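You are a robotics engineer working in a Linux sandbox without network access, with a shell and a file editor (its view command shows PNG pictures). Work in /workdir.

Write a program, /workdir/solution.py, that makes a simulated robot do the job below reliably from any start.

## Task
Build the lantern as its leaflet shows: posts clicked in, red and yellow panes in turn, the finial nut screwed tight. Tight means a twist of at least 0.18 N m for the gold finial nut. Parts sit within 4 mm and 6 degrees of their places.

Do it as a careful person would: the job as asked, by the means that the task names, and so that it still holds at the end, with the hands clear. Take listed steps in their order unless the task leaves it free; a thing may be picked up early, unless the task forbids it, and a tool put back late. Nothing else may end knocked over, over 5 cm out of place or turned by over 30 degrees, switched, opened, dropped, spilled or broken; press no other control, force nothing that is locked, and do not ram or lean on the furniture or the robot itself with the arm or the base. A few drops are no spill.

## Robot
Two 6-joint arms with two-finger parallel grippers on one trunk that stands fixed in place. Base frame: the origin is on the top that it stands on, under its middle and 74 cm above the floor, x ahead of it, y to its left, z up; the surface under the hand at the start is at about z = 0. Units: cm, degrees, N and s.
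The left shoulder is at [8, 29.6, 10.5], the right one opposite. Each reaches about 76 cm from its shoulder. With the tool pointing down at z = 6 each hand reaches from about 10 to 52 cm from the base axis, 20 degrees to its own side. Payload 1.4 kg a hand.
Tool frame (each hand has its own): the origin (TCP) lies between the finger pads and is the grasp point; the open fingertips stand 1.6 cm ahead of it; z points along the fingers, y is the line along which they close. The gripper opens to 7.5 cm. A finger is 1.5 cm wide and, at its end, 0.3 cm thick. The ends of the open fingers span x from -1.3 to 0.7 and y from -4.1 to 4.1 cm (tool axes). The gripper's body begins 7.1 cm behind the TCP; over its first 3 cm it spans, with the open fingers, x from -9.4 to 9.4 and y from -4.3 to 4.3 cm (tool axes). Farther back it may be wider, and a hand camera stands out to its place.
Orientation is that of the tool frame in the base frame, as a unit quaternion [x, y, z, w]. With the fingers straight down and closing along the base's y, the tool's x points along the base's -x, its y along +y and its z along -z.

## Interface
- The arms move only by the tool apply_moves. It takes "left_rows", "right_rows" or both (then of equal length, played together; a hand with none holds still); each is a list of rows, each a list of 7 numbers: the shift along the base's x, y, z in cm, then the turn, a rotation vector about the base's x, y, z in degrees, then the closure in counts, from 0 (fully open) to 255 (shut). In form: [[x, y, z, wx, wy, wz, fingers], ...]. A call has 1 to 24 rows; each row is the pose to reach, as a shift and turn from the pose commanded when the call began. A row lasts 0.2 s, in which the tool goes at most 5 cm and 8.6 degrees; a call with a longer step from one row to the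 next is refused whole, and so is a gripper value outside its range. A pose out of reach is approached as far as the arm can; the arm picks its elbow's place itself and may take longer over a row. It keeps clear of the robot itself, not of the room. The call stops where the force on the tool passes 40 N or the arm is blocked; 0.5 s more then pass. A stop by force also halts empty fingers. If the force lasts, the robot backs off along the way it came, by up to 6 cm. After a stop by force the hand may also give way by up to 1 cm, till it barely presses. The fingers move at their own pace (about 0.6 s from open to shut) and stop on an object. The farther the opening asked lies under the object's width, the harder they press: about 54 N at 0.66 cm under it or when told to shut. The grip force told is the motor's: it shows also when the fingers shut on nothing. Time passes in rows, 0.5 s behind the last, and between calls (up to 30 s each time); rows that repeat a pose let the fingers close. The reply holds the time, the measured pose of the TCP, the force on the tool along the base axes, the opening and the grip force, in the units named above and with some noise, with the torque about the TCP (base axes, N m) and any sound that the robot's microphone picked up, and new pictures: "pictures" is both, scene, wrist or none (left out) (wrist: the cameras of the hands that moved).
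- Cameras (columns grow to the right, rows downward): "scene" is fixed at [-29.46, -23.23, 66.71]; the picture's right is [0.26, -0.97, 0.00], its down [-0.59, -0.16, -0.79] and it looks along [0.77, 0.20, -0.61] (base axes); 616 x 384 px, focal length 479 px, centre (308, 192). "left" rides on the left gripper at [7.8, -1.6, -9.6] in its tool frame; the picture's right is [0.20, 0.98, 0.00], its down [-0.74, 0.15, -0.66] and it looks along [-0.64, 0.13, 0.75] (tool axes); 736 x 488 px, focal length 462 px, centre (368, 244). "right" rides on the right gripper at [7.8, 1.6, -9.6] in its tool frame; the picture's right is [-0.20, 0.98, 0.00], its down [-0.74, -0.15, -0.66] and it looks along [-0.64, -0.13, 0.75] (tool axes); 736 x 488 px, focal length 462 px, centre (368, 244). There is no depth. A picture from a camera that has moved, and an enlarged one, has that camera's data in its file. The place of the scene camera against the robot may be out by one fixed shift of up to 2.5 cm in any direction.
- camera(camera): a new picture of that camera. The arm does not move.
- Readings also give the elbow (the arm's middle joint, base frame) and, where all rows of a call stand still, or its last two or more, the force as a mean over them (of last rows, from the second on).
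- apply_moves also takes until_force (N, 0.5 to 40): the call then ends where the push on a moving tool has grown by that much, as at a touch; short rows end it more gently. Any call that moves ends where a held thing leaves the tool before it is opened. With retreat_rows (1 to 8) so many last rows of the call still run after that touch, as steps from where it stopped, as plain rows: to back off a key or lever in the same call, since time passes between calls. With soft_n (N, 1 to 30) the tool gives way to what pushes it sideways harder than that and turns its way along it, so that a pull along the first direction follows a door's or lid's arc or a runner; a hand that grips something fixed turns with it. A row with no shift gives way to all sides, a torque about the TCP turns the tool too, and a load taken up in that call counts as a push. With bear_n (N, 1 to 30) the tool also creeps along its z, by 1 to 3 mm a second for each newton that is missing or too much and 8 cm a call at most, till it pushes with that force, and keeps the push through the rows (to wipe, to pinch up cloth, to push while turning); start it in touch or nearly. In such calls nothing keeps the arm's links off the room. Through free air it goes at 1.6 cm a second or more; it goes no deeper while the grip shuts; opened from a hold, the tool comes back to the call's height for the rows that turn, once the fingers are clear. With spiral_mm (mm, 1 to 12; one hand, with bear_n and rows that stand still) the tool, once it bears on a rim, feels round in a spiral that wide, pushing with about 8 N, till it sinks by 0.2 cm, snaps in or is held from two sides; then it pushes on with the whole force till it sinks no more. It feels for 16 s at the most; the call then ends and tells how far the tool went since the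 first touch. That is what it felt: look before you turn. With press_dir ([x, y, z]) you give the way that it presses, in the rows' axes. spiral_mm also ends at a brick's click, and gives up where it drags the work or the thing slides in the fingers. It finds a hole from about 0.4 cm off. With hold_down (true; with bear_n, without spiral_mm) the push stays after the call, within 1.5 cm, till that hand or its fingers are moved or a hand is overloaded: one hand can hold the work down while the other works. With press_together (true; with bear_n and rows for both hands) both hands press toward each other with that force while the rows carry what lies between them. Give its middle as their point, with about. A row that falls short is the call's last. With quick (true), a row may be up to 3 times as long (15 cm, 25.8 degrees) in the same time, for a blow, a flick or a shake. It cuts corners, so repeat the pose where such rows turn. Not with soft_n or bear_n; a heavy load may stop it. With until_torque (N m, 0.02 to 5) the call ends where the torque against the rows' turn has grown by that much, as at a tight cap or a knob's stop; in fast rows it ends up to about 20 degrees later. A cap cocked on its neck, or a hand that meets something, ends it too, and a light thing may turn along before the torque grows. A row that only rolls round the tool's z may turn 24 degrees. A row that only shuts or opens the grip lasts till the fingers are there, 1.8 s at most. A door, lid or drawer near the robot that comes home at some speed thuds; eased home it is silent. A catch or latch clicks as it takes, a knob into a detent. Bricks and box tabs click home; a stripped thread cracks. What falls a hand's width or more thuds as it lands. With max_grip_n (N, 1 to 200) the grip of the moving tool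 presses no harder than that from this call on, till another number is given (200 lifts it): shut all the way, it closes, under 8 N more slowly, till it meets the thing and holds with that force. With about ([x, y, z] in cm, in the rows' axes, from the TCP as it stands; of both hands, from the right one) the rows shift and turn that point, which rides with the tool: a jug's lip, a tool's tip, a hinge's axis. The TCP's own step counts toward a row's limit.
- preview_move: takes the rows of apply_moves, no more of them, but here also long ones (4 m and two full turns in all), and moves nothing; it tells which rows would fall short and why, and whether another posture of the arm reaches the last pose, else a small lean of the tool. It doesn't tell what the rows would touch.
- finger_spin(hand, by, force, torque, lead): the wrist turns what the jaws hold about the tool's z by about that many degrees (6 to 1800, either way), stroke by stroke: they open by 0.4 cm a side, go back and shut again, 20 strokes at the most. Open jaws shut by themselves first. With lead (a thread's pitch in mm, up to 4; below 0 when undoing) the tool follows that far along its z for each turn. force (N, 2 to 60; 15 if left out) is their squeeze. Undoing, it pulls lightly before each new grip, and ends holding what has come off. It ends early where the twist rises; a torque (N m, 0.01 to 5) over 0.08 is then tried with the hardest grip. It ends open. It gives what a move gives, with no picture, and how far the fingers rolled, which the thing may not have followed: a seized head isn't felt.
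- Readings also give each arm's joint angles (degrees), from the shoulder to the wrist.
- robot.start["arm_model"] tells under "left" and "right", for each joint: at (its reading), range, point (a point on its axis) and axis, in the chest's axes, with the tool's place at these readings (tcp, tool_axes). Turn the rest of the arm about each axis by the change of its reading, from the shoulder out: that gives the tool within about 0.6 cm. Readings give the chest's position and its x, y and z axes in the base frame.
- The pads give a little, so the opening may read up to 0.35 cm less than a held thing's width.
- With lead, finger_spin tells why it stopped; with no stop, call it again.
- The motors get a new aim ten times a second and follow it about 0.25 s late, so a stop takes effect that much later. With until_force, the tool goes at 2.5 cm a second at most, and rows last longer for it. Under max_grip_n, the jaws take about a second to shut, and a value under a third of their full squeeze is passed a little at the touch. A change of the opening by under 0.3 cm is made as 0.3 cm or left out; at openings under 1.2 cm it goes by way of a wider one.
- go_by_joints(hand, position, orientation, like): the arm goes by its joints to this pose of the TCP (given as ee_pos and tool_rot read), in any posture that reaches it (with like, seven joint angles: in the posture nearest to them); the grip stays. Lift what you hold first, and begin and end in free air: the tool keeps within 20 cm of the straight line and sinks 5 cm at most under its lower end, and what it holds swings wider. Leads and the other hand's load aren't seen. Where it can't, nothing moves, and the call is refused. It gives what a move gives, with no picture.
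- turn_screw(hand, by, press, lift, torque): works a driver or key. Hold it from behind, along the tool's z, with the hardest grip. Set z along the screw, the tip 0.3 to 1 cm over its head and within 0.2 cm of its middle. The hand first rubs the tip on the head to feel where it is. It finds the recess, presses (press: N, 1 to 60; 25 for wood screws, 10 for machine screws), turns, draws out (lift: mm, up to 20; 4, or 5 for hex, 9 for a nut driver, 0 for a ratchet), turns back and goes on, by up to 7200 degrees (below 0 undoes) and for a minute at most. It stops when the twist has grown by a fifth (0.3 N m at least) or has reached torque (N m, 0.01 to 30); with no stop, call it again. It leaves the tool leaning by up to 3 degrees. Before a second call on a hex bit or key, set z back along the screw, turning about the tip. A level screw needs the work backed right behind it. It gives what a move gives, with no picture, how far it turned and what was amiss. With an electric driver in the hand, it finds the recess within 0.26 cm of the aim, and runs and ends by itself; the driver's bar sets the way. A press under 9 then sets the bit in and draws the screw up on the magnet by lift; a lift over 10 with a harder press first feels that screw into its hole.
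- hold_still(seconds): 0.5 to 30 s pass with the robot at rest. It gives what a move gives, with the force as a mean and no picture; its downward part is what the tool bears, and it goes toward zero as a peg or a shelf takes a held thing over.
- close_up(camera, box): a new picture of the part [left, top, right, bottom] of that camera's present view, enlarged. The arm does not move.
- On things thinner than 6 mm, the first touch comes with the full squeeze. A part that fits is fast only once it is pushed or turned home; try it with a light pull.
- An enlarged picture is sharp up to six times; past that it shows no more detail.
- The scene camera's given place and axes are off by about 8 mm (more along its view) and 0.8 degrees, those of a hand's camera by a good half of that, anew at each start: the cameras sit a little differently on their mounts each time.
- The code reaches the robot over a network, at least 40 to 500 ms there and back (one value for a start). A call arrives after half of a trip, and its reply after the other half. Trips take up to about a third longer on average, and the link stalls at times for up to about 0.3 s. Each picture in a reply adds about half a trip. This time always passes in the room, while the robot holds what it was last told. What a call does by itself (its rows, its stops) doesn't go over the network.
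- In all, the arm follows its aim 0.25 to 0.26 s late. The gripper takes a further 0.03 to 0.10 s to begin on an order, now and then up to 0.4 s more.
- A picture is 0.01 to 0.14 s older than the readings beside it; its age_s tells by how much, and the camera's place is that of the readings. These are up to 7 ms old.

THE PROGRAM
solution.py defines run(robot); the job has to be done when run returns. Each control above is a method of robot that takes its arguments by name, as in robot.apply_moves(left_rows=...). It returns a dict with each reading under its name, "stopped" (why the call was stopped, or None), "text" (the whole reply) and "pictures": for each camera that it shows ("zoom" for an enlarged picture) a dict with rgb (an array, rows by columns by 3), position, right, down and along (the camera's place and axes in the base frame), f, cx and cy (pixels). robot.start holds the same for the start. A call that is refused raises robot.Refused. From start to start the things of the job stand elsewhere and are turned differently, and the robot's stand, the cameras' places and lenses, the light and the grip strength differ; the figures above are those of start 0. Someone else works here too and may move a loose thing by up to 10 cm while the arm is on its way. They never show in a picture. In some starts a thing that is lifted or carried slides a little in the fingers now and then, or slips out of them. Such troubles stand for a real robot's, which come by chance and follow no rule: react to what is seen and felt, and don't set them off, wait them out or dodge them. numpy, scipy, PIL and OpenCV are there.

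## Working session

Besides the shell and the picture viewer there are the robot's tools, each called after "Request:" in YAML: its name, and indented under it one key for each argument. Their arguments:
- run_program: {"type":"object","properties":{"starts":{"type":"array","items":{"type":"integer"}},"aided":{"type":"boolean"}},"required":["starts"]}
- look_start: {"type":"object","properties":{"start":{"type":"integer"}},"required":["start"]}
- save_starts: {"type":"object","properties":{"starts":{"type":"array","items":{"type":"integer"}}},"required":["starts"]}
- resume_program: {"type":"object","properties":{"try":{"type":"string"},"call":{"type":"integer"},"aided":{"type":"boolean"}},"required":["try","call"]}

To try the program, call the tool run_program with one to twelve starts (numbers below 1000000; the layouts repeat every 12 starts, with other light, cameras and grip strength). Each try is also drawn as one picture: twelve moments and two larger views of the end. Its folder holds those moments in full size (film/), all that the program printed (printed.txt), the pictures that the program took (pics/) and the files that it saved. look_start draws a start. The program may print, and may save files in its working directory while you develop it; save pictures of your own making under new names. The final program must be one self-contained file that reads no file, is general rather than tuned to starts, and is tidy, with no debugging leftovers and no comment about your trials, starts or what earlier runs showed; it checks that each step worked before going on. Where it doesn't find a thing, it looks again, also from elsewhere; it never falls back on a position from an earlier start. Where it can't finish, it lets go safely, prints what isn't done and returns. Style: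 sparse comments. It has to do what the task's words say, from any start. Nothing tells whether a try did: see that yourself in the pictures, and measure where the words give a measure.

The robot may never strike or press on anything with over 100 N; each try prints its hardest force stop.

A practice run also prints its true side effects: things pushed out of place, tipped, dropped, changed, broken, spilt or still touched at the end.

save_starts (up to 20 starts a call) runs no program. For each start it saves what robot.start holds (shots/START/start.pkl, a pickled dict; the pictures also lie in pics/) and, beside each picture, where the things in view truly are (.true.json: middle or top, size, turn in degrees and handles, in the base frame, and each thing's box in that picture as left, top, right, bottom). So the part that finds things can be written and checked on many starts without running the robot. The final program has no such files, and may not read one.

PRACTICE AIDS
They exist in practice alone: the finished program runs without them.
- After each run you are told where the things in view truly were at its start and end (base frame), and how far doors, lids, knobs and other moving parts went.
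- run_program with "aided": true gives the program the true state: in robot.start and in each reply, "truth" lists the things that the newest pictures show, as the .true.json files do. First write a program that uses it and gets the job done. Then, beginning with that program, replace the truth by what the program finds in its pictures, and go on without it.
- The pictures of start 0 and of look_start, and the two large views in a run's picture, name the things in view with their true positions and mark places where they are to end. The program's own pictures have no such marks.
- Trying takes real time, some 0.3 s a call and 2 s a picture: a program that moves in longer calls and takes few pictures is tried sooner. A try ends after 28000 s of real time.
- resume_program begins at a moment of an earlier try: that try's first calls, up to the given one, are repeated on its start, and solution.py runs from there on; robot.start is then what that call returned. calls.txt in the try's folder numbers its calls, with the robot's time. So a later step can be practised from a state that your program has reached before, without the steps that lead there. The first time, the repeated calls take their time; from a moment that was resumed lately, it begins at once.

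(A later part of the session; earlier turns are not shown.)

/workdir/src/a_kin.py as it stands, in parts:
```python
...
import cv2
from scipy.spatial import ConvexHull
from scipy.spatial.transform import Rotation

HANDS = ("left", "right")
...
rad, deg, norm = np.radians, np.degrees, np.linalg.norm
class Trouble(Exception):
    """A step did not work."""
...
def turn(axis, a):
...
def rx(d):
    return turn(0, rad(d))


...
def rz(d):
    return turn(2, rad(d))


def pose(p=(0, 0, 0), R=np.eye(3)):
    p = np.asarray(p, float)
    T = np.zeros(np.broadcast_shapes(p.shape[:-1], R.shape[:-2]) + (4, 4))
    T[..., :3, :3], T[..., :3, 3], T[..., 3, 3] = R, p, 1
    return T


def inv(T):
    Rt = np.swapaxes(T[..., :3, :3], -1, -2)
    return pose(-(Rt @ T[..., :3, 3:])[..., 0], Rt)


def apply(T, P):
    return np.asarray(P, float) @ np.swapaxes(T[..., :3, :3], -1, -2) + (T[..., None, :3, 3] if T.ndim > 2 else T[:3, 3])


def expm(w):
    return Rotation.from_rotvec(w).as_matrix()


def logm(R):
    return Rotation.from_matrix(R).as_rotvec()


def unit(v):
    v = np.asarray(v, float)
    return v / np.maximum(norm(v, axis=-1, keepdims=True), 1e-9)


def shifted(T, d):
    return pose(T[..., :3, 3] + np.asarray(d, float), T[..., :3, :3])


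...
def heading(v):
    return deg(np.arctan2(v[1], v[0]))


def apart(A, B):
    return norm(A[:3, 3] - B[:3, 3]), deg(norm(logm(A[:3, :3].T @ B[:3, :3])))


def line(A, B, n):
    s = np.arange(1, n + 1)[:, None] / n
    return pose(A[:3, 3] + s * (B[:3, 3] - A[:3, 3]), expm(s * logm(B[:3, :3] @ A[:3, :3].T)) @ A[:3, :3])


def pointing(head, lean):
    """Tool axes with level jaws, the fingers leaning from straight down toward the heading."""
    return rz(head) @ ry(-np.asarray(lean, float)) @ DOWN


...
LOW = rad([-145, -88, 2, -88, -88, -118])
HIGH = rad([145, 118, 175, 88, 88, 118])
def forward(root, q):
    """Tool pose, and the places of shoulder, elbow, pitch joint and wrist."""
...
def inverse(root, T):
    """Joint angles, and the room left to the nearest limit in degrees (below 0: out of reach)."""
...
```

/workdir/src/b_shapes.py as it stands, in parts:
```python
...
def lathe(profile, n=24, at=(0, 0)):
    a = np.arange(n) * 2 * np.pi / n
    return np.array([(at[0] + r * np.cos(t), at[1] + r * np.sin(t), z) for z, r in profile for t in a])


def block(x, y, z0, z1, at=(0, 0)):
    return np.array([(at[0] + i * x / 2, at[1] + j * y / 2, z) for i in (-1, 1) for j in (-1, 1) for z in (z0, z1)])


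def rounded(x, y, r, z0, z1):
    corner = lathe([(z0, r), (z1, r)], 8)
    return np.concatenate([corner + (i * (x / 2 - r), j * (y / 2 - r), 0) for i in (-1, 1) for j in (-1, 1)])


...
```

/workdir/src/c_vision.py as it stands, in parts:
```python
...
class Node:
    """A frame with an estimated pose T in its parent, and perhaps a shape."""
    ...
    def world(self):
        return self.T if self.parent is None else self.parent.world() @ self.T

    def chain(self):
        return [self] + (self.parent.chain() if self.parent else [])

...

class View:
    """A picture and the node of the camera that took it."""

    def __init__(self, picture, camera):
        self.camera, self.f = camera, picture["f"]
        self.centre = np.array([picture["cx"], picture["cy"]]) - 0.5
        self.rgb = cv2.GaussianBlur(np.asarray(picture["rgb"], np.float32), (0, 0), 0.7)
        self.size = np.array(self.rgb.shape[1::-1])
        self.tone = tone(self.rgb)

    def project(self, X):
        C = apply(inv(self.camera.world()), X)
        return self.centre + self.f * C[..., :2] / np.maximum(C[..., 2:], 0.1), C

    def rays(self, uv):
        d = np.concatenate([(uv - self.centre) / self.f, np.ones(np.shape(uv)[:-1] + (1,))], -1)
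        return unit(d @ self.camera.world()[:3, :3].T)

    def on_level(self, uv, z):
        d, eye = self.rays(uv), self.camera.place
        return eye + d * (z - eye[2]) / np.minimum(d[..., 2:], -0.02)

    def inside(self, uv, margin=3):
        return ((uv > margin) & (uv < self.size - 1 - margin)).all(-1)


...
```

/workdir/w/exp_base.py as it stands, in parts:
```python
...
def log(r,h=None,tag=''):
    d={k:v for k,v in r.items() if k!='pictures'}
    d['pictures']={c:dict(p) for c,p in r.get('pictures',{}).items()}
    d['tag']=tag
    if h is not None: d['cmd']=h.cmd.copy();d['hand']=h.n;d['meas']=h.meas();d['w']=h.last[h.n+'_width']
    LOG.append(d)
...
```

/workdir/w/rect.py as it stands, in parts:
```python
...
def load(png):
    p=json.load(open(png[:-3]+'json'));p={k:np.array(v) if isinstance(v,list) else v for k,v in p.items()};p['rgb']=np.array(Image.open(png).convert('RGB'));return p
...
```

View /workdir/w/a.png

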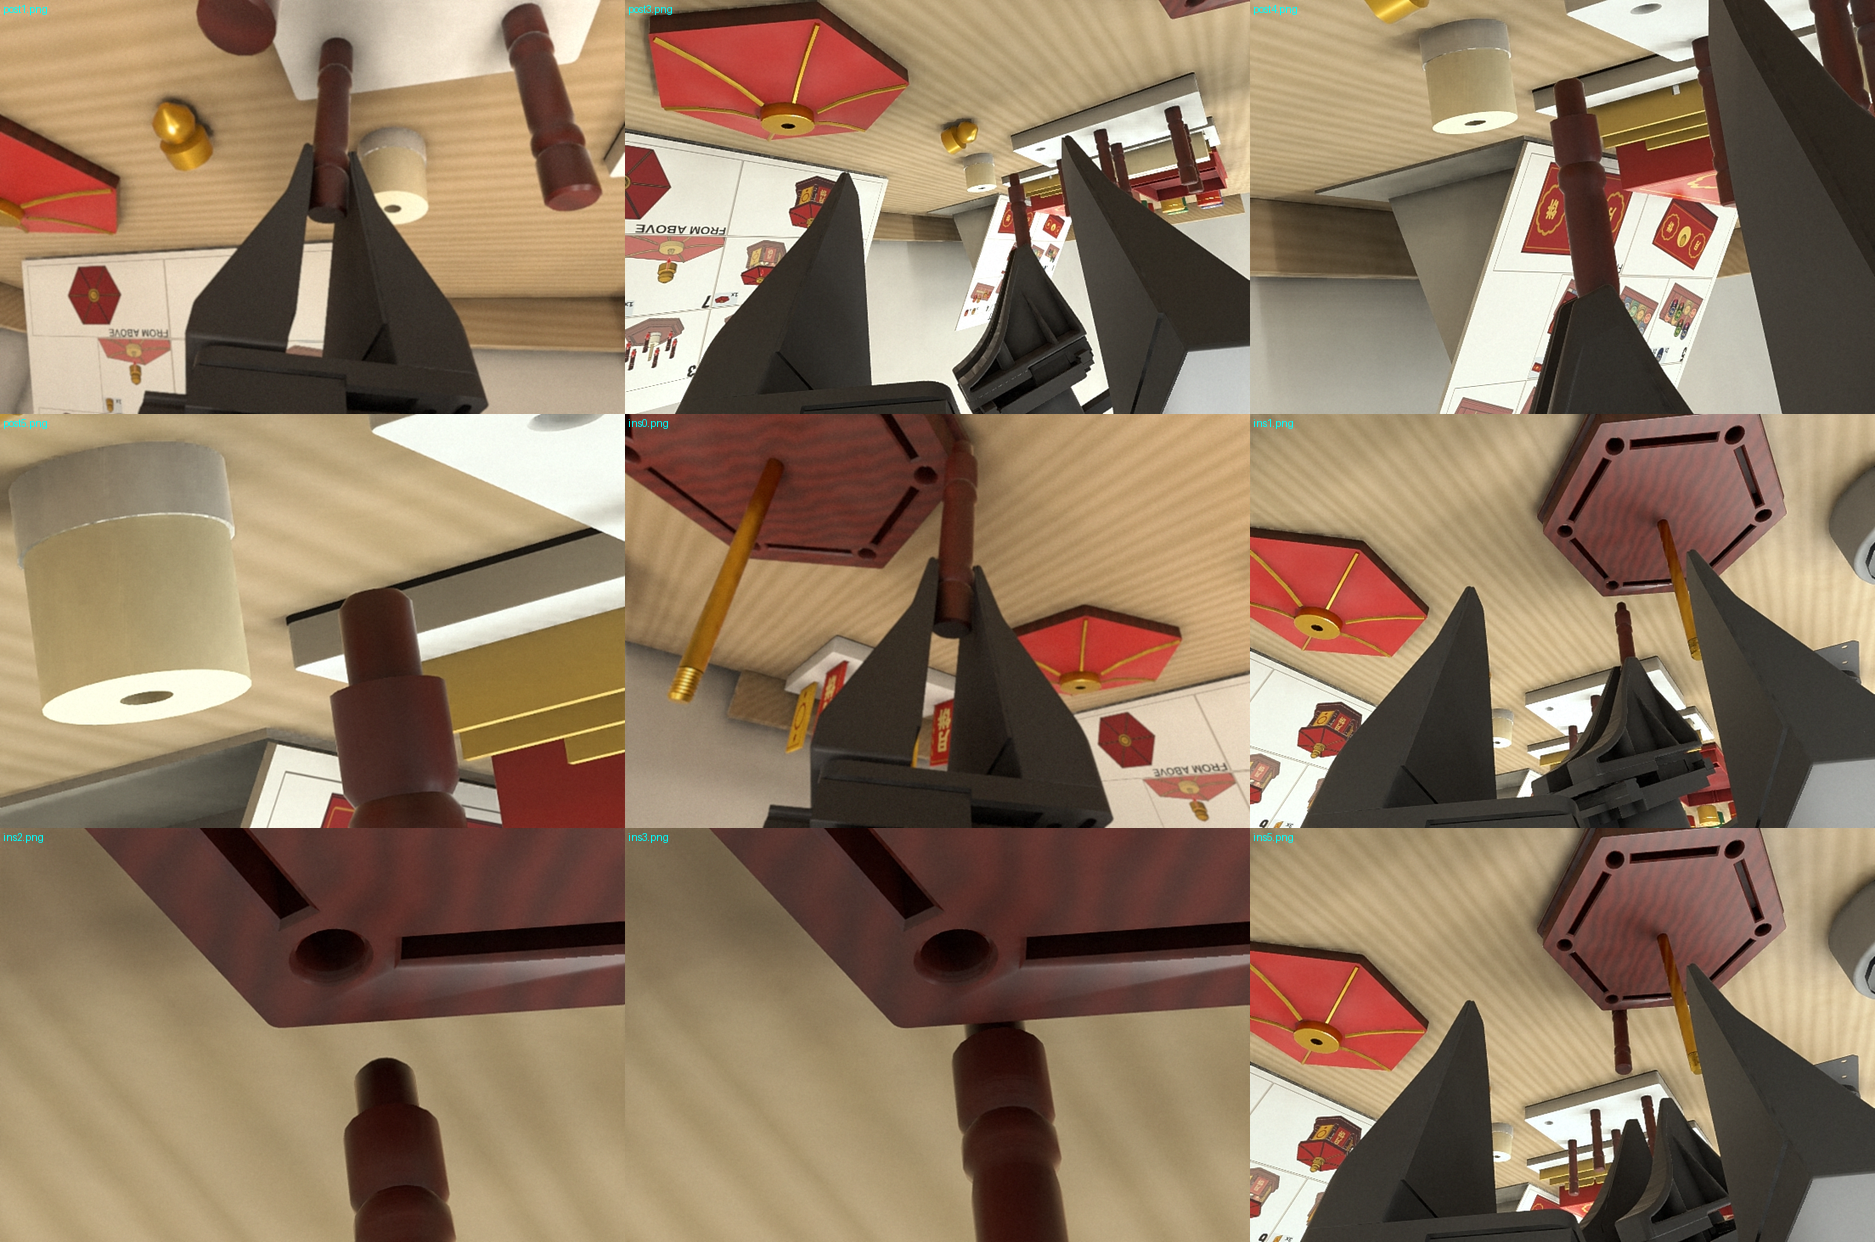

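```bash
cd /workdir && python3 - <<'E'
import pickle
L=pickle.load(open('runs/008_start4/log.pkl','rb'))
for e in L:
    if 'sank' in e.get('text',''):
        print(e['text']);print({k:v for k,v in e.items() if k not in('text','pictures')});break
for e in L:
    if e['tag'] in('post3','post4'):
        print({k:v for k,v in e.items() if k not in('pictures',)},{c:{k:v for k,v in p.items() if k!='rgb'} for c,p in e['pictures'].items()})
d=pickle.load(open('shots/4/start.pkl','rb'))
print(d['arm_model']['left']); print(d.keys())
E
cat shots/4/pics/000_scene.true.json | head -c 1500; ls runs/008_start4
```

```text
time: 42.8
left_ee_pos: [22.63, -3.76, 8.13]
left_tool_rot: [0.517, 0.839, -0.076, 0.153]
left_contact_force: [1.6, -2.6, 5.0]
left_mean force: [-0.69, 1.7, 9.69]
left_ft_torque: [0.04, 0.06, -0.02]
left_width: 1.27
left_finger_force: 53.2
left_joint angles: [64.6, 14.9, 0.0, 97.5, 48.1, 92.2, 1.0]
left_elbow: [9.78, 22.1, 36.02]
right_ee_pos: [18.18, -19.97, 17.83]
right_tool_rot: [-0.57, 0.815, 0.059, 0.086]
right_contact_force: [0.0, -0.3, 0.5]
right_mean force: [0.8, 0.45, 0.28]
right_ft_torque: [0.0, -0.03, 0.0]
right_width: 7.5
right_finger_force: 0.1
right_joint angles: [41.0, -24.3, 0.0, 110.2, 83.5, 84.3, -28.4]
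right_elbow: [-0.7, -35.78, 34.6]
left joints allow a turn about the tool's z of: [20.0, -120.0]
the left tool went since the first touch: [-0.05, -0.44, -0.87]
chest position: [-0.0, -0.01, 10.5]
chest axes: [[1.0, 0.0, 0.0], [0.0, 1.0, 0.0], [0.0, 0.0, 1.0]]
stopped in row 3 (left hand): it sank and bears again, or is held from two sides; the commanded pose is now the measured one
{'stopped': 'stopped in row 3 (left hand): it sank and bears again, or is held from two sides; the commanded pose is now the measured one', 'time': 42.8, 'left_ee_pos': [22.63, -3.76, 8.13], 'left_tool_rot': [0.517, 0.839, -0.076, 0.153], 'left_contact_force': [1.6, -2.6, 5.0], 'left_mean force': [-0.69, 1.7, 9.69], 'left_ft_torque': [0.04, 0.06, -0.02], 'left_width': 1.27, 'left_finger_force': 53.2, 'left_joint angles': [64.6, 14.9, 0.0, 97.5, 48.1, 92.2, 1.0], 'left_elbow': [9.78, 22.1, 36.02], 'right_ee_pos': [18.18, -19.97, 17.83], 'right_tool_rot': [-0.57, 0.815, 0.059, 0.086], 'right_contact_force': [0.0, -0.3, 0.5], 'right_mean force': [0.8, 0.45, 0.28], 'right_ft_torque': [0.0, -0.03, 0.0], 'right_width': 7.5, 'right_finger_force': 0.1, 'right_joint angles': [41.0, -24.3, 0.0, 110.2, 83.5, 84.3, -28.4], 'right_elbow': [-0.7, -35.78, 34.6], "left joints allow a turn about the tool's z of": [20.0, -120.0], 'the left tool went since the first touch': [-0.05, -0.44, -0.87], 'chest position': [-0.0, -0.01, 10.5], 'chest axes': [[1.0, 0.0, 0.0], [0.0, 1.0, 0.0], [0.0, 0.0, 1.0]], 'stopped in row 3 (left hand)': 'it sank and bears again, or is held from two sides; the commanded pose is now the measured one', 'truth': [{'name': 'lantern base', 'centre': [16.4, -9.6, 7.2], 'size': [18.7, 16.3, 14.3], 'yaw': 95.0, 'tilt': 0, 'foot_top_z': [0.0, 14.3]}, {'name': 'red lantern pane', 'centre': [29.9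, -33.0, 5.1], 'size': [5.1, 0.4, 9.1], 'yaw': -89.0, 'tilt': 0, 'foot_top_z': [0.5, 9.6]}, {'name': 'yellow lantern pane', 'centre': [30.0, -41.6, 5.1], 'size': [5.1, 0.4, 9.1], 'yaw': -89.0, 'tilt': 0, 'foot_top_z': [0.5, 9.6]}, {'name': 'red lantern pane', 'centre': [37.5, -41.5, 5.1], 'size': [5.1, 0.4, 9.1], 'yaw': -89.0, 'tilt': 0, 'foot_top_z': [0.5, 9.6]}, {'name': 'yellow lantern pane', 'centre': [37.4, -32.9, 5.1], 'size': [5.1, 0.4, 9.1], 'yaw': -89.0, 'tilt': 0, 'foot_top_z': [0.5, 9.6]}, {'name': 'red lantern pane', 'centre': [44.9, -32.8, 5.1], 'size': [5.1, 0.4, 9.1], 'yaw': -89.0, 'tilt': 0, 'foot_top_z': [0.5, 9.6]}, {'name': 'yellow lantern pane', 'centre': [45.0, -41.4, 5.1], 'size': [5.1, 0.4, 9.1], 'yaw': -89.0, 'tilt': 0, 'foot_top_z': [0.5, 9.6]}, {'name': 'ring light', 'centre': [49.8, 14.5, 2.2], 'size': [4.1, 4.1, 4.4], 'yaw': -154.0, 'tilt': 0, 'foot_top_z': [0.0, 4.4]}, {'name': 'lantern roof', 'centre': [47.8, -15.4, 1.9], 'size': [18.8, 16.3, 3.7], 'yaw': -100.0, 'tilt': 0, 'foot_top_z': [0.0, 3.7]}, {'name': 'lantern post', 'centre': [26.4, 20.6, 5.3], 'size': [1.4, 1.4, 9.0], 'yaw': -91.0, 'tilt': 0, 'foot_top_z': [0.8, 9.8]}, {'name': 'lantern post', 'centre': [26.3, 13.6, 5.3], 'size': [1.4, 1.4, 9.0], 'yaw': -91.0, 'tilt': 0, 'foot_top_z': [0.8, 9.8]}, {'name': 'lantern post', 'centre': [33.4, 20.4, 5.3], 'size': [1.4, 1.4, 9.0], 'yaw': -91.0, 'tilt': 0, 'foot_top_z': [0.8, 9.8]}, {'name': 'lantern post', 'centre': [33.3, 13.4, 5.3], 'size': [1.4, 1.4, 9.0], 'yaw': -91.0, 'tilt': 0, 'foot_top_z': [0.8, 9.8]}, {'name': 'lantern post', 'centre': [40.4, 20.3, 5.3], 'size': [1.4, 1.4, 9.0], 'yaw': -91.0, 'tilt': 0, 'foot_top_z': [0.8, 9.8]}, {'name': 'lantern post', 'centre': [22.6, -3.4, 4.5], 'size': [1.4, 1.4, 9.0], 'yaw': -135.0, 'tilt':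 6, 'foot_top_z': [-0.1, 9.1]}, {'name': 'gold finial nut', 'centre': [44.3, 2.8, 1.3], 'size': [2.8, 2.8, 3.7], 'yaw': 176.0, 'tilt': 101, 'foot_top_z': [-0.4, 3.0]}], 'tag': '', 'cmd': array([[-4.26611523e-01,  8.91006524e-01,  1.55273896e-01,
         2.28942656e+01],
       [ 8.37272256e-01,  4.53990500e-01, -3.04742179e-01,
        -3.36766064e+00],
       [-3.42020143e-01,  4.55953003e-18, -9.39692621e-01,
         9.50000000e+00],
       [ 0.00000000e+00,  0.00000000e+00,  0.00000000e+00,
         1.00000000e+00]]), 'hand': 'left', 'meas': array([[-0.41883356,  0.89043028,  0.17807966, 22.63      ],
       [ 0.84393665,  0.45408564, -0.28561718, -3.76      ],
       [-0.3351856 ,  0.03066189, -0.94165305,  8.13      ],
       [ 0.        ,  0.        ,  0.        ,  1.        ]]), 'w': 1.27}
{'stopped': None, 'text': 'taken', 'taken': '', 'truth': [{'name': 'lantern base', 'centre': [16.5, -9.6, 7.2], 'size': [18.7, 16.3, 14.3], 'yaw': 95.0, 'tilt': 0, 'foot_top_z': [0.0, 14.3]}, {'name': 'red lantern pane', 'centre': [29.9, -33.0, 5.1], 'size': [5.1, 0.4, 9.1], 'yaw': -89.0, 'tilt': 0, 'foot_top_z': [0.5, 9.6]}, {'name': 'yellow lantern pane', 'centre': [30.0, -41.6, 5.1], 'size': [5.1, 0.4, 9.1], 'yaw': -89.0, 'tilt': 0, 'foot_top_z': [0.5, 9.6]}, {'name': 'red lantern pane', 'centre': [37.5, -41.5, 5.1], 'size': [5.1, 0.4, 9.1], 'yaw': -89.0, 'tilt': 0, 'foot_top_z': [0.5, 9.6]}, {'name': 'yellow lantern pane', 'centre': [37.4, -32.9, 5.1], 'size': [5.1, 0.4, 9.1], 'yaw': -89.0, 'tilt': 0, 'foot_top_z': [0.5, 9.6]}, {'name': 'red lantern pane', 'centre': [44.9, -32.8, 5.1], 'size': [5.1, 0.4, 9.1], 'yaw': -89.0, 'tilt': 0, 'foot_top_z': [0.5, 9.6]}, {'name': 'yellow lantern pane', 'centre': [45.0, -41.4, 5.1], 'size': [5.1, 0.4, 9.1], 'yaw': -89.0, 'tilt': 0, 'foot_top_z':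 [0.5, 9.6]}, {'name': 'ring light', 'centre': [49.8, 14.5, 2.2], 'size': [4.1, 4.1, 4.4], 'yaw': -154.0, 'tilt': 0, 'foot_top_z': [0.0, 4.4]}, {'name': 'lantern roof', 'centre': [47.8, -15.4, 1.9], 'size': [18.8, 16.3, 3.7], 'yaw': -100.0, 'tilt': 0, 'foot_top_z': [0.0, 3.7]}, {'name': 'lantern post', 'centre': [26.4, 20.6, 5.3], 'size': [1.4, 1.4, 9.0], 'yaw': -91.0, 'tilt': 0, 'foot_top_z': [0.8, 9.8]}, {'name': 'lantern post', 'centre': [26.3, 13.6, 5.3], 'size': [1.4, 1.4, 9.0], 'yaw': -91.0, 'tilt': 0, 'foot_top_z': [0.8, 9.8]}, {'name': 'lantern post', 'centre': [33.4, 20.4, 5.3], 'size': [1.4, 1.4, 9.0], 'yaw': -91.0, 'tilt': 0, 'foot_top_z': [0.8, 9.8]}, {'name': 'lantern post', 'centre': [33.3, 13.4, 5.3], 'size': [1.4, 1.4, 9.0], 'yaw': -91.0, 'tilt': 0, 'foot_top_z': [0.8, 9.8]}, {'name': 'lantern post', 'centre': [40.4, 20.3, 5.3], 'size': [1.4, 1.4, 9.0], 'yaw': -91.0, 'tilt': 0, 'foot_top_z': [0.8, 9.8]}, {'name': 'lantern post', 'centre': [37.7, 0.0, 12.3], 'size': [1.4, 1.4, 9.0], 'yaw': -110.0, 'tilt': 0, 'foot_top_z': [7.8, 16.8]}, {'name': 'gold finial nut', 'centre': [44.3, 2.8, 1.3], 'size': [2.8, 2.8, 3.7], 'yaw': 176.0, 'tilt': 101, 'foot_top_z': [-0.4, 3.0]}], 'tag': 'post3', 'cmd': array([[-3.83022222e-01, -8.66025404e-01,  3.21393805e-01,
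         3.00000000e+01],
       [-6.63413948e-01,  5.00000000e-01,  5.56670399e-01,
        -2.00000000e+01],
       [-6.42787610e-01, -5.19230091e-17, -7.66044443e-01,
         1.40000000e+01],
       [ 0.00000000e+00,  0.00000000e+00,  0.00000000e+00,
         1.00000000e+00]]), 'hand': 'right', 'meas': array([[-3.99012818e-01, -8.59122134e-01,  3.20465177e-01,
         2.99300000e+01],
       [-6.60606006e-01,  5.11715911e-01,  5.49314601e-01,
        -2.01300000e+01],
       [-6.35915463e-01,  7.48234640e-03, -7.71722449e-01,
         1.40200000e+01],
       [ 0.00000000e+00,  0.00000000e+00,  0.00000000e+00,
         1.00000000e+00]]), 'w': 7.5} {'right': {'position': array([ 22.26, -29.69,  16.45]), 'right': array([-0.7616,  0.6335,  0.1361]), 'down': array([0.2142, 0.0479, 0.9756]), 'along': array([ 0.6116,  0.7723, -0.1722]), 'f': 461.9, 'cx': 368.0, 'cy': 244.0, 'age_s': 0.049}}
{'stopped': None, 'text': '2.92 times; it has an f, cx and cy of its own', '2.92 times; it has an f, cx and cy of its own': '', 'truth': [{'name': 'lantern base', 'centre': [16.5, -9.6, 7.2], 'size': [18.7, 16.3, 14.3], 'yaw': 95.0, 'tilt': 0, 'foot_top_z': [0.0, 14.3]}, {'name': 'red lantern pane', 'centre': [29.9, -33.0, 5.1], 'size': [5.1, 0.4, 9.1], 'yaw': -89.0, 'tilt': 0, 'foot_top_z': [0.5, 9.6]}, {'name': 'yellow lantern pane', 'centre': [30.0, -41.6, 5.1], 'size': [5.1, 0.4, 9.1], 'yaw': -89.0, 'tilt': 0, 'foot_top_z': [0.5, 9.6]}, {'name': 'red lantern pane', 'centre': [37.5, -41.5, 5.1], 'size': [5.1, 0.4, 9.1], 'yaw': -89.0, 'tilt': 0, 'foot_top_z': [0.5, 9.6]}, {'name': 'yellow lantern pane', 'centre': [37.4, -32.9, 5.1], 'size': [5.1, 0.4, 9.1], 'yaw': -89.0, 'tilt': 0, 'foot_top_z': [0.5, 9.6]}, {'name': 'red lantern pane', 'centre': [44.9, -32.8, 5.1], 'size': [5.1, 0.4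, 9.1], 'yaw': -89.0, 'tilt': 0, 'foot_top_z': [0.5, 9.6]}, {'name': 'yellow lantern pane', 'centre': [45.0, -41.4, 5.1], 'size': [5.1, 0.4, 9.1], 'yaw': -89.0, 'tilt': 0, 'foot_top_z': [0.5, 9.6]}, {'name': 'ring light', 'centre': [49.8, 14.5, 2.2], 'size': [4.1, 4.1, 4.4], 'yaw': -154.0, 'tilt': 0, 'foot_top_z': [0.0, 4.4]}, {'name': 'lantern roof', 'centre': [47.8, -15.4, 1.9], 'size': [18.8, 16.3, 3.7], 'yaw': -100.0, 'tilt': 0, 'foot_top_z': [0.0, 3.7]}, {'name': 'lantern post', 'centre': [26.4, 20.6, 5.3], 'size': [1.4, 1.4, 9.0], 'yaw': -91.0, 'tilt': 0, 'foot_top_z': [0.8, 9.8]}, {'name': 'lantern post', 'centre': [26.3, 13.6, 5.3], 'size': [1.4, 1.4, 9.0], 'yaw': -91.0, 'tilt': 0, 'foot_top_z': [0.8, 9.8]}, {'name': 'lantern post', 'centre': [33.4, 20.4, 5.3], 'size': [1.4, 1.4, 9.0], 'yaw': -91.0, 'tilt': 0, 'foot_top_z': [0.8, 9.8]}, {'name': 'lantern post', 'centre': [33.3, 13.4, 5.3], 'size': [1.4, 1.4, 9.0], 'yaw': -91.0, 'tilt': 0, 'foot_top_z': [0.8, 9.8]}, {'name': 'lantern post', 'centre': [40.4, 20.3, 5.3], 'size': [1.4, 1.4, 9.0], 'yaw': -91.0, 'tilt': 0, 'foot_top_z': [0.8, 9.8]}, {'name': 'lantern post', 'centre': [37.8, 0.0, 12.3], 'size': [1.4, 1.4, 9.0], 'yaw': -110.0, 'tilt': 0, 'foot_top_z': [7.8, 16.8]}, {'name': 'gold finial nut', 'centre': [44.3, 2.8, 1.3], 'size': [2.8, 2.8, 3.7], 'yaw': 176.0, 'tilt': 101, 'foot_top_z': [-0.4, 3.0]}], 'tag': 'post4', 'cmd': array([[-3.83022222e-01, -8.66025404e-01,  3.21393805e-01,
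         3.00000000e+01],
       [-6.63413948e-01,  5.00000000e-01,  5.56670399e-01,
        -2.00000000e+01],
       [-6.42787610e-01, -5.19230091e-17, -7.66044443e-01,
         1.40000000e+01],
       [ 0.00000000e+00,  0.00000000e+00,  0.00000000e+00,
         1.00000000e+00]]), 'hand': 'right', 'meas': array([[-3.99012818e-01, -8.59122134e-01,  3.20465177e-01,
         2.99300000e+01],
       [-6.60606006e-01,  5.11715911e-01,  5.49314601e-01,
        -2.01300000e+01],
       [-6.35915463e-01,  7.48234640e-03, -7.71722449e-01,
         1.40200000e+01],
       [ 0.00000000e+00,  0.00000000e+00,  0.00000000e+00,
         1.00000000e+00]]), 'w': 7.5} {'zoom': {'position': array([ 22.26, -29.69,  16.44]), 'right': array([-0.7618,  0.6333,  0.1364]), 'down': array([0.2146, 0.0481, 0.9755]), 'along': array([ 0.6113,  0.7725, -0.1725]), 'f': 1349.6, 'cx': 113.8, 'cy': 207.5, 'age_s': 0.025}}
{'at': [0.25, 24.92, 0.0, 72.37, 82.54, 89.66, 0.48], 'range': [[-148.0, 173.0], [-88.0, 118.0], [0.0, 0.0], [2.0, 175.0], [-88.0, 88.0], [2.0, 178.0], [-118.0, 118.0]], 'point': [[6.0, 30.0, -4.09], [8.0, 29.99, 0.0], [8.0, 29.99, 0.0], [19.12, 29.94, 23.95], [44.19, 29.83, 26.79], [48.16, 29.82, 19.4], [44.22, 29.81, 15.86]], 'axis': [[0.0, 0.0, -1.0], [0.0044, 1.0, 0.0], [0.0, 0.0, 0.0], [0.0044, 1.0, 0.0], [0.0044, 1.0, 0.0], [1.0, -0.0044, 0.003], [-0.003, 0.0059, 1.0]], 'slides': [False, False, False, False, False, False, False], 'tcp': [39.86, 29.72, 2.75], 'tool_axes': [[-1.0, -0.0041, -0.003], [-0.0041, 1.0, -0.0059], [0.003, -0.0059, -1.0]]}
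dict_keys(['stopped', 'text', 'time', 'left_ee_pos', 'left_tool_rot', 'left_contact_force', 'left_ft_torque', 'left_width', 'left_finger_force', 'left_joint angles', 'left_elbow', 'right_ee_pos', 'right_tool_rot', 'right_contact_force', 'right_ft_torque', 'right_width', 'right_finger_force', 'right_joint angles', 'right_elbow', 'chest position', 'chest axes', 'pictures', 'arm_model'])
{"time_s": 0.0, "things": [{"name": "lantern base", "centre": [23.4, -10.6, 7.2], "size": [18.7, 16.3, 14.3], "yaw": 94.0, "tilt": 0, "foot_top_z": [0.0, 14.3], "box": [275, 179, 374, 271]}, {"name": "red lantern pane", "centre": [29.9, -33.0, 5.1], "size": [5.1, 0.4, 9.1], "yaw": -89.0, "tilt": 0, "foot_top_z": [0.5, 9.6], "box": [358, 118, 376, 159]}, {"name": "yellow lantern pane", "centre": [30.0, -41.6, 5.1], "size": [5.1, 0.4, 9.1], "yaw": -89.0, "tilt": 0, "foot_top_z": [0.5, 9.6], "box": [380, 100, 398, 139]}, {"name": "red lantern pane", "centre": [37.5, -41.5, 5.1], "size": [5.1, 0.4, 9.1], "yaw": -89.0, "tilt": 0, "foot_top_z": [0.5, 9.6], "box": [353, 87, 370, 126]}, {"name": "yellow lantern pane", "centre": [37.4, -32.9, 5.1], "size": [5.1, 0.4, 9.1], "yaw": -89.0, "tilt": 0, "foot_top_z": [0.5, 9.6], "box": [330, 105, 347, 145]}, {"name": "red lantern pane", "centre": [44.9, -32.8, 5.1], "size": [5.1, 0.4, 9.1], "yaw": -89.0, "tilt": 0, "foot_top_z": [0.5, 9.6], "box": [304, 92, 320, 131]}, {"name": "yellow lantern pane", "centre": [45.0, -41.4, 5.1], "size": [5.1, 0.4, 9.1], "yaw": -89.0, "tilt": 0, "foot_top_z": [0.5, 9.6], "box": [327, 76, 343, 114]}, {"name": "ring light", "centre": [49.8, 14.5, 2.2], "size": [4.1, 4.1, 4.4], "yaw": -154.0, "tilt": 0, "foot_top_z": [0.0, 4.4], "box": [123, 220, 142, 245]}, {"name": "lantern roof", "centre": [47.8, -15.4, 1.9], "size": [18.8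, 16.3, 3.7], "yaw": -100.0, "tilt": 0, "foot_top_z": [0.0, 3.7], "box": [211, 134, 29calls.txt
film
film.png
log.pkl
pics
printed.txt
solution.py
t
```

```bash
cd /workdir && cat > src/d_arm.py <<'E'


# ------------------------------------------------------------ keeping clear

# Upright bodies of each thing: half sizes in x and y, bottom, top, corner radius.
BULK = {
    "base": [(9.2, 9.2, 0, 2.4, 9.2), (0.4, 0.4, 0, 14.3, 0.4)],
    "roof": [(9.2, 9.2, 0, 1.5, 9.2), (5.5, 5.5, 0, 2.1, 5.5), (3, 3, 0, 2.9, 3), (1.8, 1.8, 0, 3.7, 1.8)],
    "post": [(0.68, 0.68, 0, 9, 0.68)], "red": [(2.55, 0.2, 0, 9.1, 0)], "yellow": [(2.55, 0.2, 0, 9.1, 0)],
    "ring": [(2.07, 2.07, 0, 4.4, 2.07)], "nut": [(1.4, 1.4, 0, 3.7, 1.4)],
    "post rack": [(6, 9.5, 0, 2, 0)], "pane rack": [(8, 9.5, 0, 2, 0)], "pole": [(7, 7, 0, 150, 7)]}
PANE_BALLS = [(x, 0, z, 0.35) for x in np.linspace(-2.25, 2.25, 6) for z in np.linspace(0.35, 8.7, 8)]
CARGO = {kind: np.array(balls, float) for kind, balls in {
    "post": [(0, 0, z, 0.7) for z in np.linspace(0.7, 8.3, 9)], "red": PANE_BALLS, "yellow": PANE_BALLS,
    "ring": [(*p, 1) for p in lathe([(1, 1.2), (3.4, 1.2)], 6)], "nut": [(0, 0, 1, 1.5), (0, 0, 2.5, 1.2)],
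    "roof": [(*p, 0.8) for p in np.r_[lathe([(0.7, 8.4)], 30), lathe([(0.7, 5.5), (0.7, 2.5)], 12)]]}.items()}
FINGER_BALLS = np.array([
    (x, t / 2, z, max(t / 2, 0.25)) for z, back, front, t, n in [
        (1.35, -0.6, 0.3, 0.35, 3), (0.8, -1.1, 0.45, 0.45, 3), (0.2, -1.7, 0.45, 0.55, 4), (-0.5, -2.4, 0.35, 0.7, 4),
        (-1.3, -3.1, 0.2, 0.9, 4), (-2.2, -4, 0, 1.2, 4), (-3.2, -5, -0.2, 1.5, 4), (-4.3, -6.3, -0.4, 1.9, 4),
        (-5.6, -8.8, -0.6, 2.2, 5)] for x in np.linspace(back, front, n)])
HAND_BALLS = np.array([(x, y, -7.9, 1.7) for x in (-8, -5.6, -3.2, -0.8) for y in (-5, -2.6, 0, 2.6, 5)]
                      + [(-4.4, 0, z, 3.5) for z in (-11, -14, -17, -20)] + [(x, 0, -12, 1.5) for x in (1, 3.5, 6)])
LEVER = np.array([45, 42, 35, 22, 18, 12])


def gap_to(thing, P):
    """Distance of points from a thing's bodies."""
    X = np.abs(apply(inv(thing.world()), P.reshape(-1, 3)) + (0, 0, 100)) - (0, 0, 100)
    best = np.full(len(X), 99.)
    for hx, hy, z0, z1, r in BULK[thing.kind]:
        a, b = X[:, 0] - hx + r, X[:, 1] - hy + r
        side = np.hypot(np.maximum(a, 0), np.maximum(b, 0)) + np.minimum(np.maximum(a, b), 0) - r
        end = np.maximum(z0 - X[:, 2], X[:, 2] - z1)
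        best = np.minimum(best, np.hypot(np.maximum(side, 0), np.maximum(end, 0)) + np.minimum(np.maximum(side, end), 0))
    return best.reshape(P.shape[:-1])


def fence_round(points):
    return ConvexHull(np.asarray(points)[:, :2]).equations


class Room:
    """What is known to stand about, and the fences within which nothing else does."""

    def __init__(self, robot):
        self.things, self.pole = [], Node("pole", pose((-4, 0, 0)))
        self.arms = [Arm(robot, name, self) for name in HANDS]
        self.left, self.right = self.arms
        self.home = []
        for arm in self.arms:
            P, r = arm.balls(arm.q[None])
            self.home.append(np.concatenate([P[0] + r[:, None] * d for d in lathe([(0, 1)], 8)]))
        self.home = np.concatenate(self.home)
        self.kit = np.zeros((0, 3))
        self.widen([])

    def widen(self, things):
        """Takes the ground under these things into the fences."""
        for thing in things:
            hx, hy, _, _, r = BULK[thing.kind][0]
            rim = lathe([(0, r + 2.5)], 12) if r else rounded(2 * hx + 5, 2 * hy + 5, 2.5, 0, 1)
            self.kit = np.r_[self.kit, apply(thing.world(), rim)]
        low = self.home[self.home[:, 2] < 20]
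        self.low_fence = fence_round(np.r_[self.kit, low[low[:, 0] > 25], block(20, 52, 0, 1, (2, 0))])
        self.high_fence = fence_round(np.r_[self.kit, self.home, block(30, 68, 0, 1)])
        self.floor = 0 if len(self.kit) else 16

    def of(self, *kinds):
        return [t for t in self.things if t.kind in kinds]

    def other(self, arm):
        return self.right if arm is self.left else self.left

    def in_sight(self):
        return self.things + [n for arm in self.arms for n in (arm.hand, arm.camera, *arm.fingers)]


# -------------------------------------------------------------------- arms

class Arm:
    """One arm. Its readings differ from the truth: `hand` is the best estimate of the true tool pose."""

    def __init__(self, robot, name, room):
        self.robot, self.name, self.room = robot, name, room
        self.root = np.add(robot.start["arm_model"][name]["point"][0], robot.start["chest position"])
        self.root[2] = robot.start["chest position"][2]
        self.hand = Node("palm", np.eye(4))
        self.fingers = [Node("finger", np.eye(4), self.hand) for _ in range(2)]
        self.error, self.held, self.closure = np.eye(4), None, 0
        self.read(robot.start)
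        self.command = self.reading.copy()
        self.mount = inv(self.reading) @ camera_pose(robot.start["pictures"][name])
        self.camera = Node("lens", self.mount, self.hand)
        self.random = np.random.default_rng(1)

    def read(self, reply):
        get = lambda key: np.array(reply[f"{self.name}_{key}"], float)
        self.reading = pose(get("ee_pos"), Rotation.from_quat(get("tool_rot")).as_matrix())
        self.width, self.force, self.torque = float(get("width")), get("contact_force"), get("ft_torque")
        self.q = inverse(self.root, self.reading)[0]
        self.hand.T = self.reading @ self.error
        for finger, s in zip(self.fingers, (1, -1)):
            finger.T = pose((0, s * self.width / 2, 0), np.diag([1., s, 1]))

    def to_read(self, T):
        """What the readings will show when the tool is truly at T."""
        return T @ inv(self.error)

    def solve(self, T):
        return inverse(self.root, self.to_read(T))

    def balls(self, q, width=None, cargo=None):
        """Balls that fill the arm and what it carries; the arm's own big ones come first."""
        T, joints = forward(self.root, q)
        width = self.width if width is None else width
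        F = FINGER_BALLS + (0, width / 2, 0, 0)
        local = [[(*self.mount[:3, 3] - 1.2 * self.mount[:3, 2], 2.6)], HAND_BALLS, F, F * (1, -1, 1, 1)]
        kind, grasp = cargo or ((self.held.kind, self.held.T) if self.held else (None, None))
        if kind:
            local.append(np.c_[apply(grasp, CARGO[kind][:, :3]), CARGO[kind][:, 3]])
        local = np.concatenate(local)
        shoulder, elbow, pitch, wrist = joints
        limbs = [a + s * (b - a) for a, b, ss in ((shoulder, elbow, (0.5, 0.75, 1)), (elbow, pitch, (0.2, 0.4, 0.6, 0.8, 1)),
                                                  (pitch, wrist, (0.5, 1))) for s in ss]
        P = np.concatenate([np.stack(limbs, -2), apply(T @ self.error, local[:, :3])], -2)
        return P, np.r_[np.full(len(limbs), 4.), local[:, 3]]

    def clearance(self, q, width=None, cargo=None, skip=(), extra=(), alone=False):
        """For each posture the room around the arm in cm, less a share that grows away from the fingertips."""
        P, r = self.balls(q, width, cargo)
        room, big = self.room, r > 1.45
        grown = r + 0.8 * big
        gap = P[..., 2] - room.floor + 0.5 * ~big
        for thing in [*room.things, room.pole, *extra]:
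            if thing not in skip and self.hand not in thing.chain():
                gap = np.minimum(gap, gap_to(thing, P))
        low, high = (-(P[..., :2] @ f[:, :2].T + f[:, 2]).max(-1) for f in (room.low_fence, room.high_fence))
        fence = np.minimum(high, np.maximum(low, P[..., 2] - 21)) + 2
        fence[:, :3] = 99
        gap = (np.minimum(gap, fence) - grown).min(-1)
        if not alone:
            other = room.other(self)
            Q, s = other.balls(other.q[None])
            mine, theirs = (np.flatnonzero((k > 1.75) | (np.arange(len(k)) % 4 == 0)) for k in (r, s))
            between = norm(P[:, mine, None] - Q[0, theirs], axis=-1) - r[mine, None] - s[theirs]
            gap = np.minimum(gap, between.min((1, 2)) - 2.5)
        return gap

    def route(self, goal):
        """Postures from here to the goal, clear of everything and high where they can be."""
        ends = np.array([self.q, goal])
        tight = np.minimum(self.clearance(ends) - 0.25, 1.5)

        def free(a, b):
            q = a + np.linspace(0, 1, int(norm((b - a) * LEVER) / 1.3) + 2)[:, None] * (b - a)
            need = np.minimum(1.5, (tight + 0.12 * norm((q[:, None] - ends) * LEVER, axis=2)).min(1))
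            return all((self.clearance(q[k::3]) > need[k::3]).all() for k in range(min(3, len(q))))

        if norm((goal - self.q) * LEVER) < 12 and free(*ends):
            return ends
        for scatter in (0.25, 0.45, 0.7):
            s = np.clip(self.random.uniform(-0.3, 1.3, (400, 1)), 0, 1)
            q = self.q + s * (goal - self.q) + self.random.normal(0, scatter, (400, 6)) * self.random.uniform(0.3, 1, (400, 1))
            q = q[((q > LOW + 0.1) & (q < HIGH - 0.1)).all(1) & (np.abs(q[:, 4]) < 1.3) & (q[:, 2] > 0.6)]
            q = np.r_[ends, q[self.clearance(q) > 2]]
            P, r = self.balls(q)
            low = np.clip(16.5 - (P[..., 2] - r).min(1), 0, 12) / 3
            cost = (norm((q[:, None] - q) * LEVER, axis=2) + 3) * (1 + np.maximum(low[:, None], low))
            checked = set()
            for _ in range(60):
                before = dijkstra(cost, indices=1, return_predecessors=True)[1]
                if before[0] < 0:
                    break
                path = [0]
                while path[-1] != 1:
                    path.append(before[path[-1]])
                for a, b in zip(path, path[1:]):
                    if (a, b) not in checked and not free(q[a], q[b]):
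                        cost[a, b] = cost[b, a] = 0
                        break
                    checked.add((a, b))
                else:
                    return q[path]
        raise Trouble(f"no clear way for the {self.name} arm")

    def play(self, poses, **options):
        """Runs the commanded poses as rows; tells whether all of them ran."""
        for i in range(0, len(poses), 24):
            part = poses[i:i + 24]
            rows = [[*(T[:3, 3] - self.command[:3, 3]).tolist(), *deg(logm(T[:3, :3] @ self.command[:3, :3].T)).tolist(),
                     self.closure] for T in part]
            self.reply = self.robot.apply_moves(**{self.name + "_rows": rows}, **options)
            for arm in self.room.arms:
                arm.read(self.reply)
            cut = bool(self.reply["stopped"]) or "out of reach" in self.reply["text"]
            cm, degrees = apart(self.reading, part[-1])
            lost = cut or cm > 2.5 or degrees > 8 or "now the measured" in self.reply["text"]
            self.command = self.reading.copy() if lost else part[-1].copy()
            if cut:
                return False
        return True

    def travel(self, T):
        """Through free air to the true pose T."""
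        goal, room = self.solve(T)
        if room < 0:
            raise Trouble(f"out of the {self.name} arm's reach")
        path, poses = self.route(goal), []
        path[0] = inverse(self.root, self.command)[0]
        for a, b in zip(path, path[1:]):
            fine = forward(self.root, a + np.linspace(0, 1, 41)[:, None] * (b - a))[0]
            steps = np.array([apart(A, B) for A, B in zip(fine, fine[1:])]).max(0) * 40
            n = int(max(steps / (3.6, 7.5))) + 1
            poses += list(forward(self.root, a + np.arange(1, n + 1)[:, None] / n * (b - a))[0])
        if not self.play(poses):
            raise Trouble(f"the {self.name} arm was stopped on its way")

    def slide(self, T, step=1.5, **options):
        """Straight to the true pose T."""
        goal = self.to_read(T)
        cm, degrees = apart(self.command, goal)
        return self.play(line(self.command, goal, int(max(cm / step, degrees / 6)) + 1), **options)

    def nudge(self, d, step=1.5, **options):
        """Shifts the commanded pose."""
        return self.play(line(self.command, shifted(self.command, d), int(norm(d) / step) + 1), **options)

    def settle(self, T, within=0.08, tries=3):
        """To the true pose T, making up for the joints' give."""
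        for _ in range(tries):
            goal = self.to_read(T)
            miss, twist = goal[:3, 3] - self.reading[:3, 3], logm(goal[:3, :3] @ self.reading[:3, :3].T)
            if norm(miss) < within and deg(norm(twist)) < 1:
                break
            aim = pose(self.command[:3, 3] + miss, expm(twist) @ self.command[:3, :3])
            self.play(line(self.command, aim, int(max(norm(miss), deg(norm(twist)) / 4)) + 1))

    def jaws(self, width, **options):
        self.closure = int(round(255 * np.clip(1 - width / 7.5, 0, 1)))
        self.play([self.command], **options)

    def look(self, around=None):
        """A picture from the hand's camera, enlarged round some points if they are given."""
        if around is not None:
            C = apply(inv(self.camera.world()), around)
            uv = self.lens[:2] + self.lens[2] * C[:, :2] / np.maximum(C[:, 2:], 1)
            size = 2 * self.lens[:2]
            half = size / 2 * np.clip(((np.ptp(uv, axis=0) + 30) / size).max(), 0.2, 1)
            middle = np.clip((uv.min(0) + uv.max(0)) / 2, half, size - half)
            if half[0] < 0.4 * size[0]:
                box = np.r_[np.ceil(middle - half), np.floor(middle + half)].astype(int).tolist()
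                return View(self.robot.close_up(camera=self.name, box=box)["pictures"]["zoom"], self.camera)
        picture = self.robot.camera(camera=self.name)["pictures"][self.name]
        self.lens = np.array([picture["cx"], picture["cy"], picture["f"]])
        return View(picture, self.camera)

    def viewpoints(self, point, distances=(24, 34), pixel=(368, 140), n=1500):
        """Reachable, clear poses from which the point shows near this pixel."""
        rnd = self.random
        R = (pointing(heading(point - self.root) + rnd.uniform(-100, 100, n), rnd.uniform(-25, 50, n))
             @ turn(0, rnd.normal(0, 0.25, n)))
        uv = (np.array(pixel) + rnd.uniform(-1, 1, (n, 2)) * (90, 20) - (368, 244)) / 462
        sight = apply(self.camera.T, unit(np.c_[uv, np.ones(n)]) * rnd.uniform(*distances, (n, 1)))
        T = pose(point - np.einsum("nij,nj->ni", R, sight), R)
        q, room = self.solve(T)
        ok = (room > 6) & (np.abs(q[:, 4]) < 1.2)
        T, q = T[ok], q[ok]
        ok = self.clearance(q) > 2 if len(q) else []
        return T[ok], q[ok]
E
python3 - <<'E'
import re
s=open('/workdir/src/a_kin.py').read()
s=s.replace("from scipy.spatial import ConvexHull\n","from scipy.sparse.csgraph import dijkstra\nfrom scipy.spatial import ConvexHull\n")
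open('/workdir/src/a_kin.py','w').write(s)
s=open('/workdir/src/c_vision.py').read()
s=s.replace('''class View:''','''def camera_pose(picture):
    axes = np.array([picture["right"], picture["down"], picture["along"]], float).T
    return pose(picture["position"], Rotation.from_matrix(axes).as_matrix())


class View:''')
open('/workdir/src/c_vision.py','w').write(s)
E
cat > w/aid.py <<'E'

# ---- development aids (never in the final file)
import pickle,time,traceback
from PIL import Image
LOG=[]
class Tap:
    def __init__(s,r): s.r=r;s.start=r.start;s.Refused=r.Refused;s.truth=r.start.get('truth');s.last=r.start;s.tag='';s.n=0
    def __getattr__(s,k):
        f=getattr(s.r,k)
        def g(**kw):
            o=f(**kw);s.n+=1
            if 'time' in o: s.last=o
            if o.get('pictures'):
                s.truth=o.get('truth')
                LOG.append(dict(tag=s.tag,n=s.n,pictures={c:dict(p) for c,p in o['pictures'].items()},cam=kw.get('camera'),truth=o.get('truth'),last={a:b for a,b in s.last.items() if a not in('pictures','truth')}))
            return o
        return g
def dump(robot): pickle.dump([dict(robot.start)]+LOG,open('log.pkl','wb'))
KINDS={'lantern base':'base','lantern roof':'roof','lantern post':'post','red lantern pane':'red','yellow lantern pane':'yellow','ring light':'ring','gold finial nut':'nut'}
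def true_pose(t):
    k=KINDS[t['name']];c=np.array(t['centre'],float)
    if k=='nut' or t['tilt']>30: 
        R=rz(t['yaw'])@rx(t['tilt']);return pose(c-R[:,2]*t['size'][2]/2,R)
    return pose([c[0],c[1],t['foot_top_z'][0]],rz(t['yaw']))
def truth_nodes(things): return [Node(KINDS[t['name']],true_pose(t)) for t in things or [] if t['name'] in KINDS]
def show(a,tag=''):
    r=a.reply;print(f"[{a.robot.n}] {tag}",a.name,'pos',a.reading[:3,3].round(2),'lag',((a.reading-a.command)[:3,3]*10).round(1),'F',a.force,r.get(a.name+'_mean force',''),'tq',a.torque,'w',a.width,[l for l in r['text'].split('\n') if not l.startswith(('left_','right_','chest','time')) and 'allow a turn' not in l])
def rough_racks(room):
    for kinds,rack,pitch in ((('post',),'post rack',(7,7)),(('red','yellow'),'pane rack',(8.6,7.5))):
        P=room.of(*kinds);R=P[0].T[:3,:3];X=np.array([p.place for p in P])@R
        c=(X.min(0)+X.max(0))/2;c[2]=0;room.things.append(Node(rack,pose(R@c,R)))
E
cat > w/x1.py <<'E'
def run(robot):
    robot=Tap(robot);room=Room(robot)
    try:
        room.things=truth_nodes(robot.truth);rough_racks(room);room.widen(room.things)
        park={a:pose([30,29*np.sign(a.root[1]),26],pointing(0,30)) for a in room.arms}
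        for a in room.arms: a.jaws(0.);a.travel(park[a])
        for a in room.arms:
            for kind,n in (('base',14),('roof',2),('post rack',3),('pane rack',3),('ring',2),('nut',2)):
              for i in range(n):
                if not room.of(kind): continue
                th=room.of(kind)[0]
                T,q=a.viewpoints(th.place+(0,0,3),(20,32) if kind not in('ring','nut') else (15,24))
                if not len(T): print('none',a.name,kind);continue
                P,r=a.balls(q);ok=(P[...,2]-r).min(1)>(15 if kind not in('ring','nut') else 5)
                if not ok.any(): continue
                t0=time.process_time()
                try: a.travel(T[ok][0])
                except Trouble as e: print(e);show(a);continue
                robot.tag=f'{a.name} {kind}';a.look();print(robot.tag,ok.sum(),round(time.process_time()-t0,2),deg(a.q).round())
                for t in truth_nodes(robot.truth):
                    if t.kind in('base','roof','ring','nut'):
                        if room.of(t.kind): room.of(t.kind)[0].T=t.T
                        else: room.things.append(t)
                if kind in('ring','nut'): a.look(th.place+lathe([(0,4),(5,4)],6))
            a.travel(park[a])
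    except Exception: traceback.print_exc()
    finally: dump(robot)
E
cat > w/x.sh <<'E'
#!/bin/bash
# build an experiment: src + aids + given files
cd /workdir; cat src/*.py w/aid.py "$@" > solution.py; python3 -m py_compile solution.py
E
chmod +x w/x.sh; w/x.sh w/x1.py
cat > w/lib.py <<'E'
import glob
exec(''.join(open(f).read() for f in sorted(glob.glob('/workdir/src/*.py'))))
exec(open('/workdir/w/dev.py').read());exec(open('/workdir/w/aid.py').read())
np.set_printoptions(suppress=True,precision=2,linewidth=180)
class Fake:
    class Refused(Exception): pass
    def __init__(s,start): s.start=start
E
cat > w/t2.py <<'E'
exec(open('w/lib.py').read())
for s in (4,0,7):
    d=pickle.load(open(f'shots/{s}/start.pkl','rb'));room=Room(Fake(d))
    room.things=truth_nodes(json.load(open(f'shots/{s}/pics/000_scene.true.json'))['things']);rough_racks(room);room.widen(room.things)
    for a in room.arms:
        print(a.root,a.clearance(a.q[None]))
        t=time.time();T,q=a.viewpoints(room.of('base')[0].place+(0,0,3));print(len(T),time.time()-t)
        for k in range(3):
            t=time.time();p=a.route(q[k]);print(len(p),time.time()-t)
E
python3 w/t2.py
```

```text
[ 6.   29.99 10.5 ] [0.44]
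246 0.1735093593597412
4 0.05977344512939453
4 0.06950116157531738
4 0.07769107818603516
[  6.   -30.01  10.5 ] [2.67]
173 0.06437277793884277
4 0.07140254974365234
4 0.06836915016174316
4 0.07775425910949707
[ 6.   30.01 10.5 ] [0.54]
300 0.07700681686401367
4 0.0618281364440918
4 0.06784343719482422
4 0.07499265670776367
[  6.   -29.99  10.5 ] [0.44]
199 0.1146242618560791
4 0.06653118133544922
4 0.06719684600830078
4 0.06786060333251953
[ 6.01 29.98 10.49] [1.07]
342 0.08542037010192871
4 0.06411314010620117
4 0.06812644004821777
4 0.0750572681427002
[  6.01 -30.02  10.49] [2.35]
273 0.09493422508239746
4 0.0684354305267334
4 0.07408404350280762
3 0.05676674842834473
```

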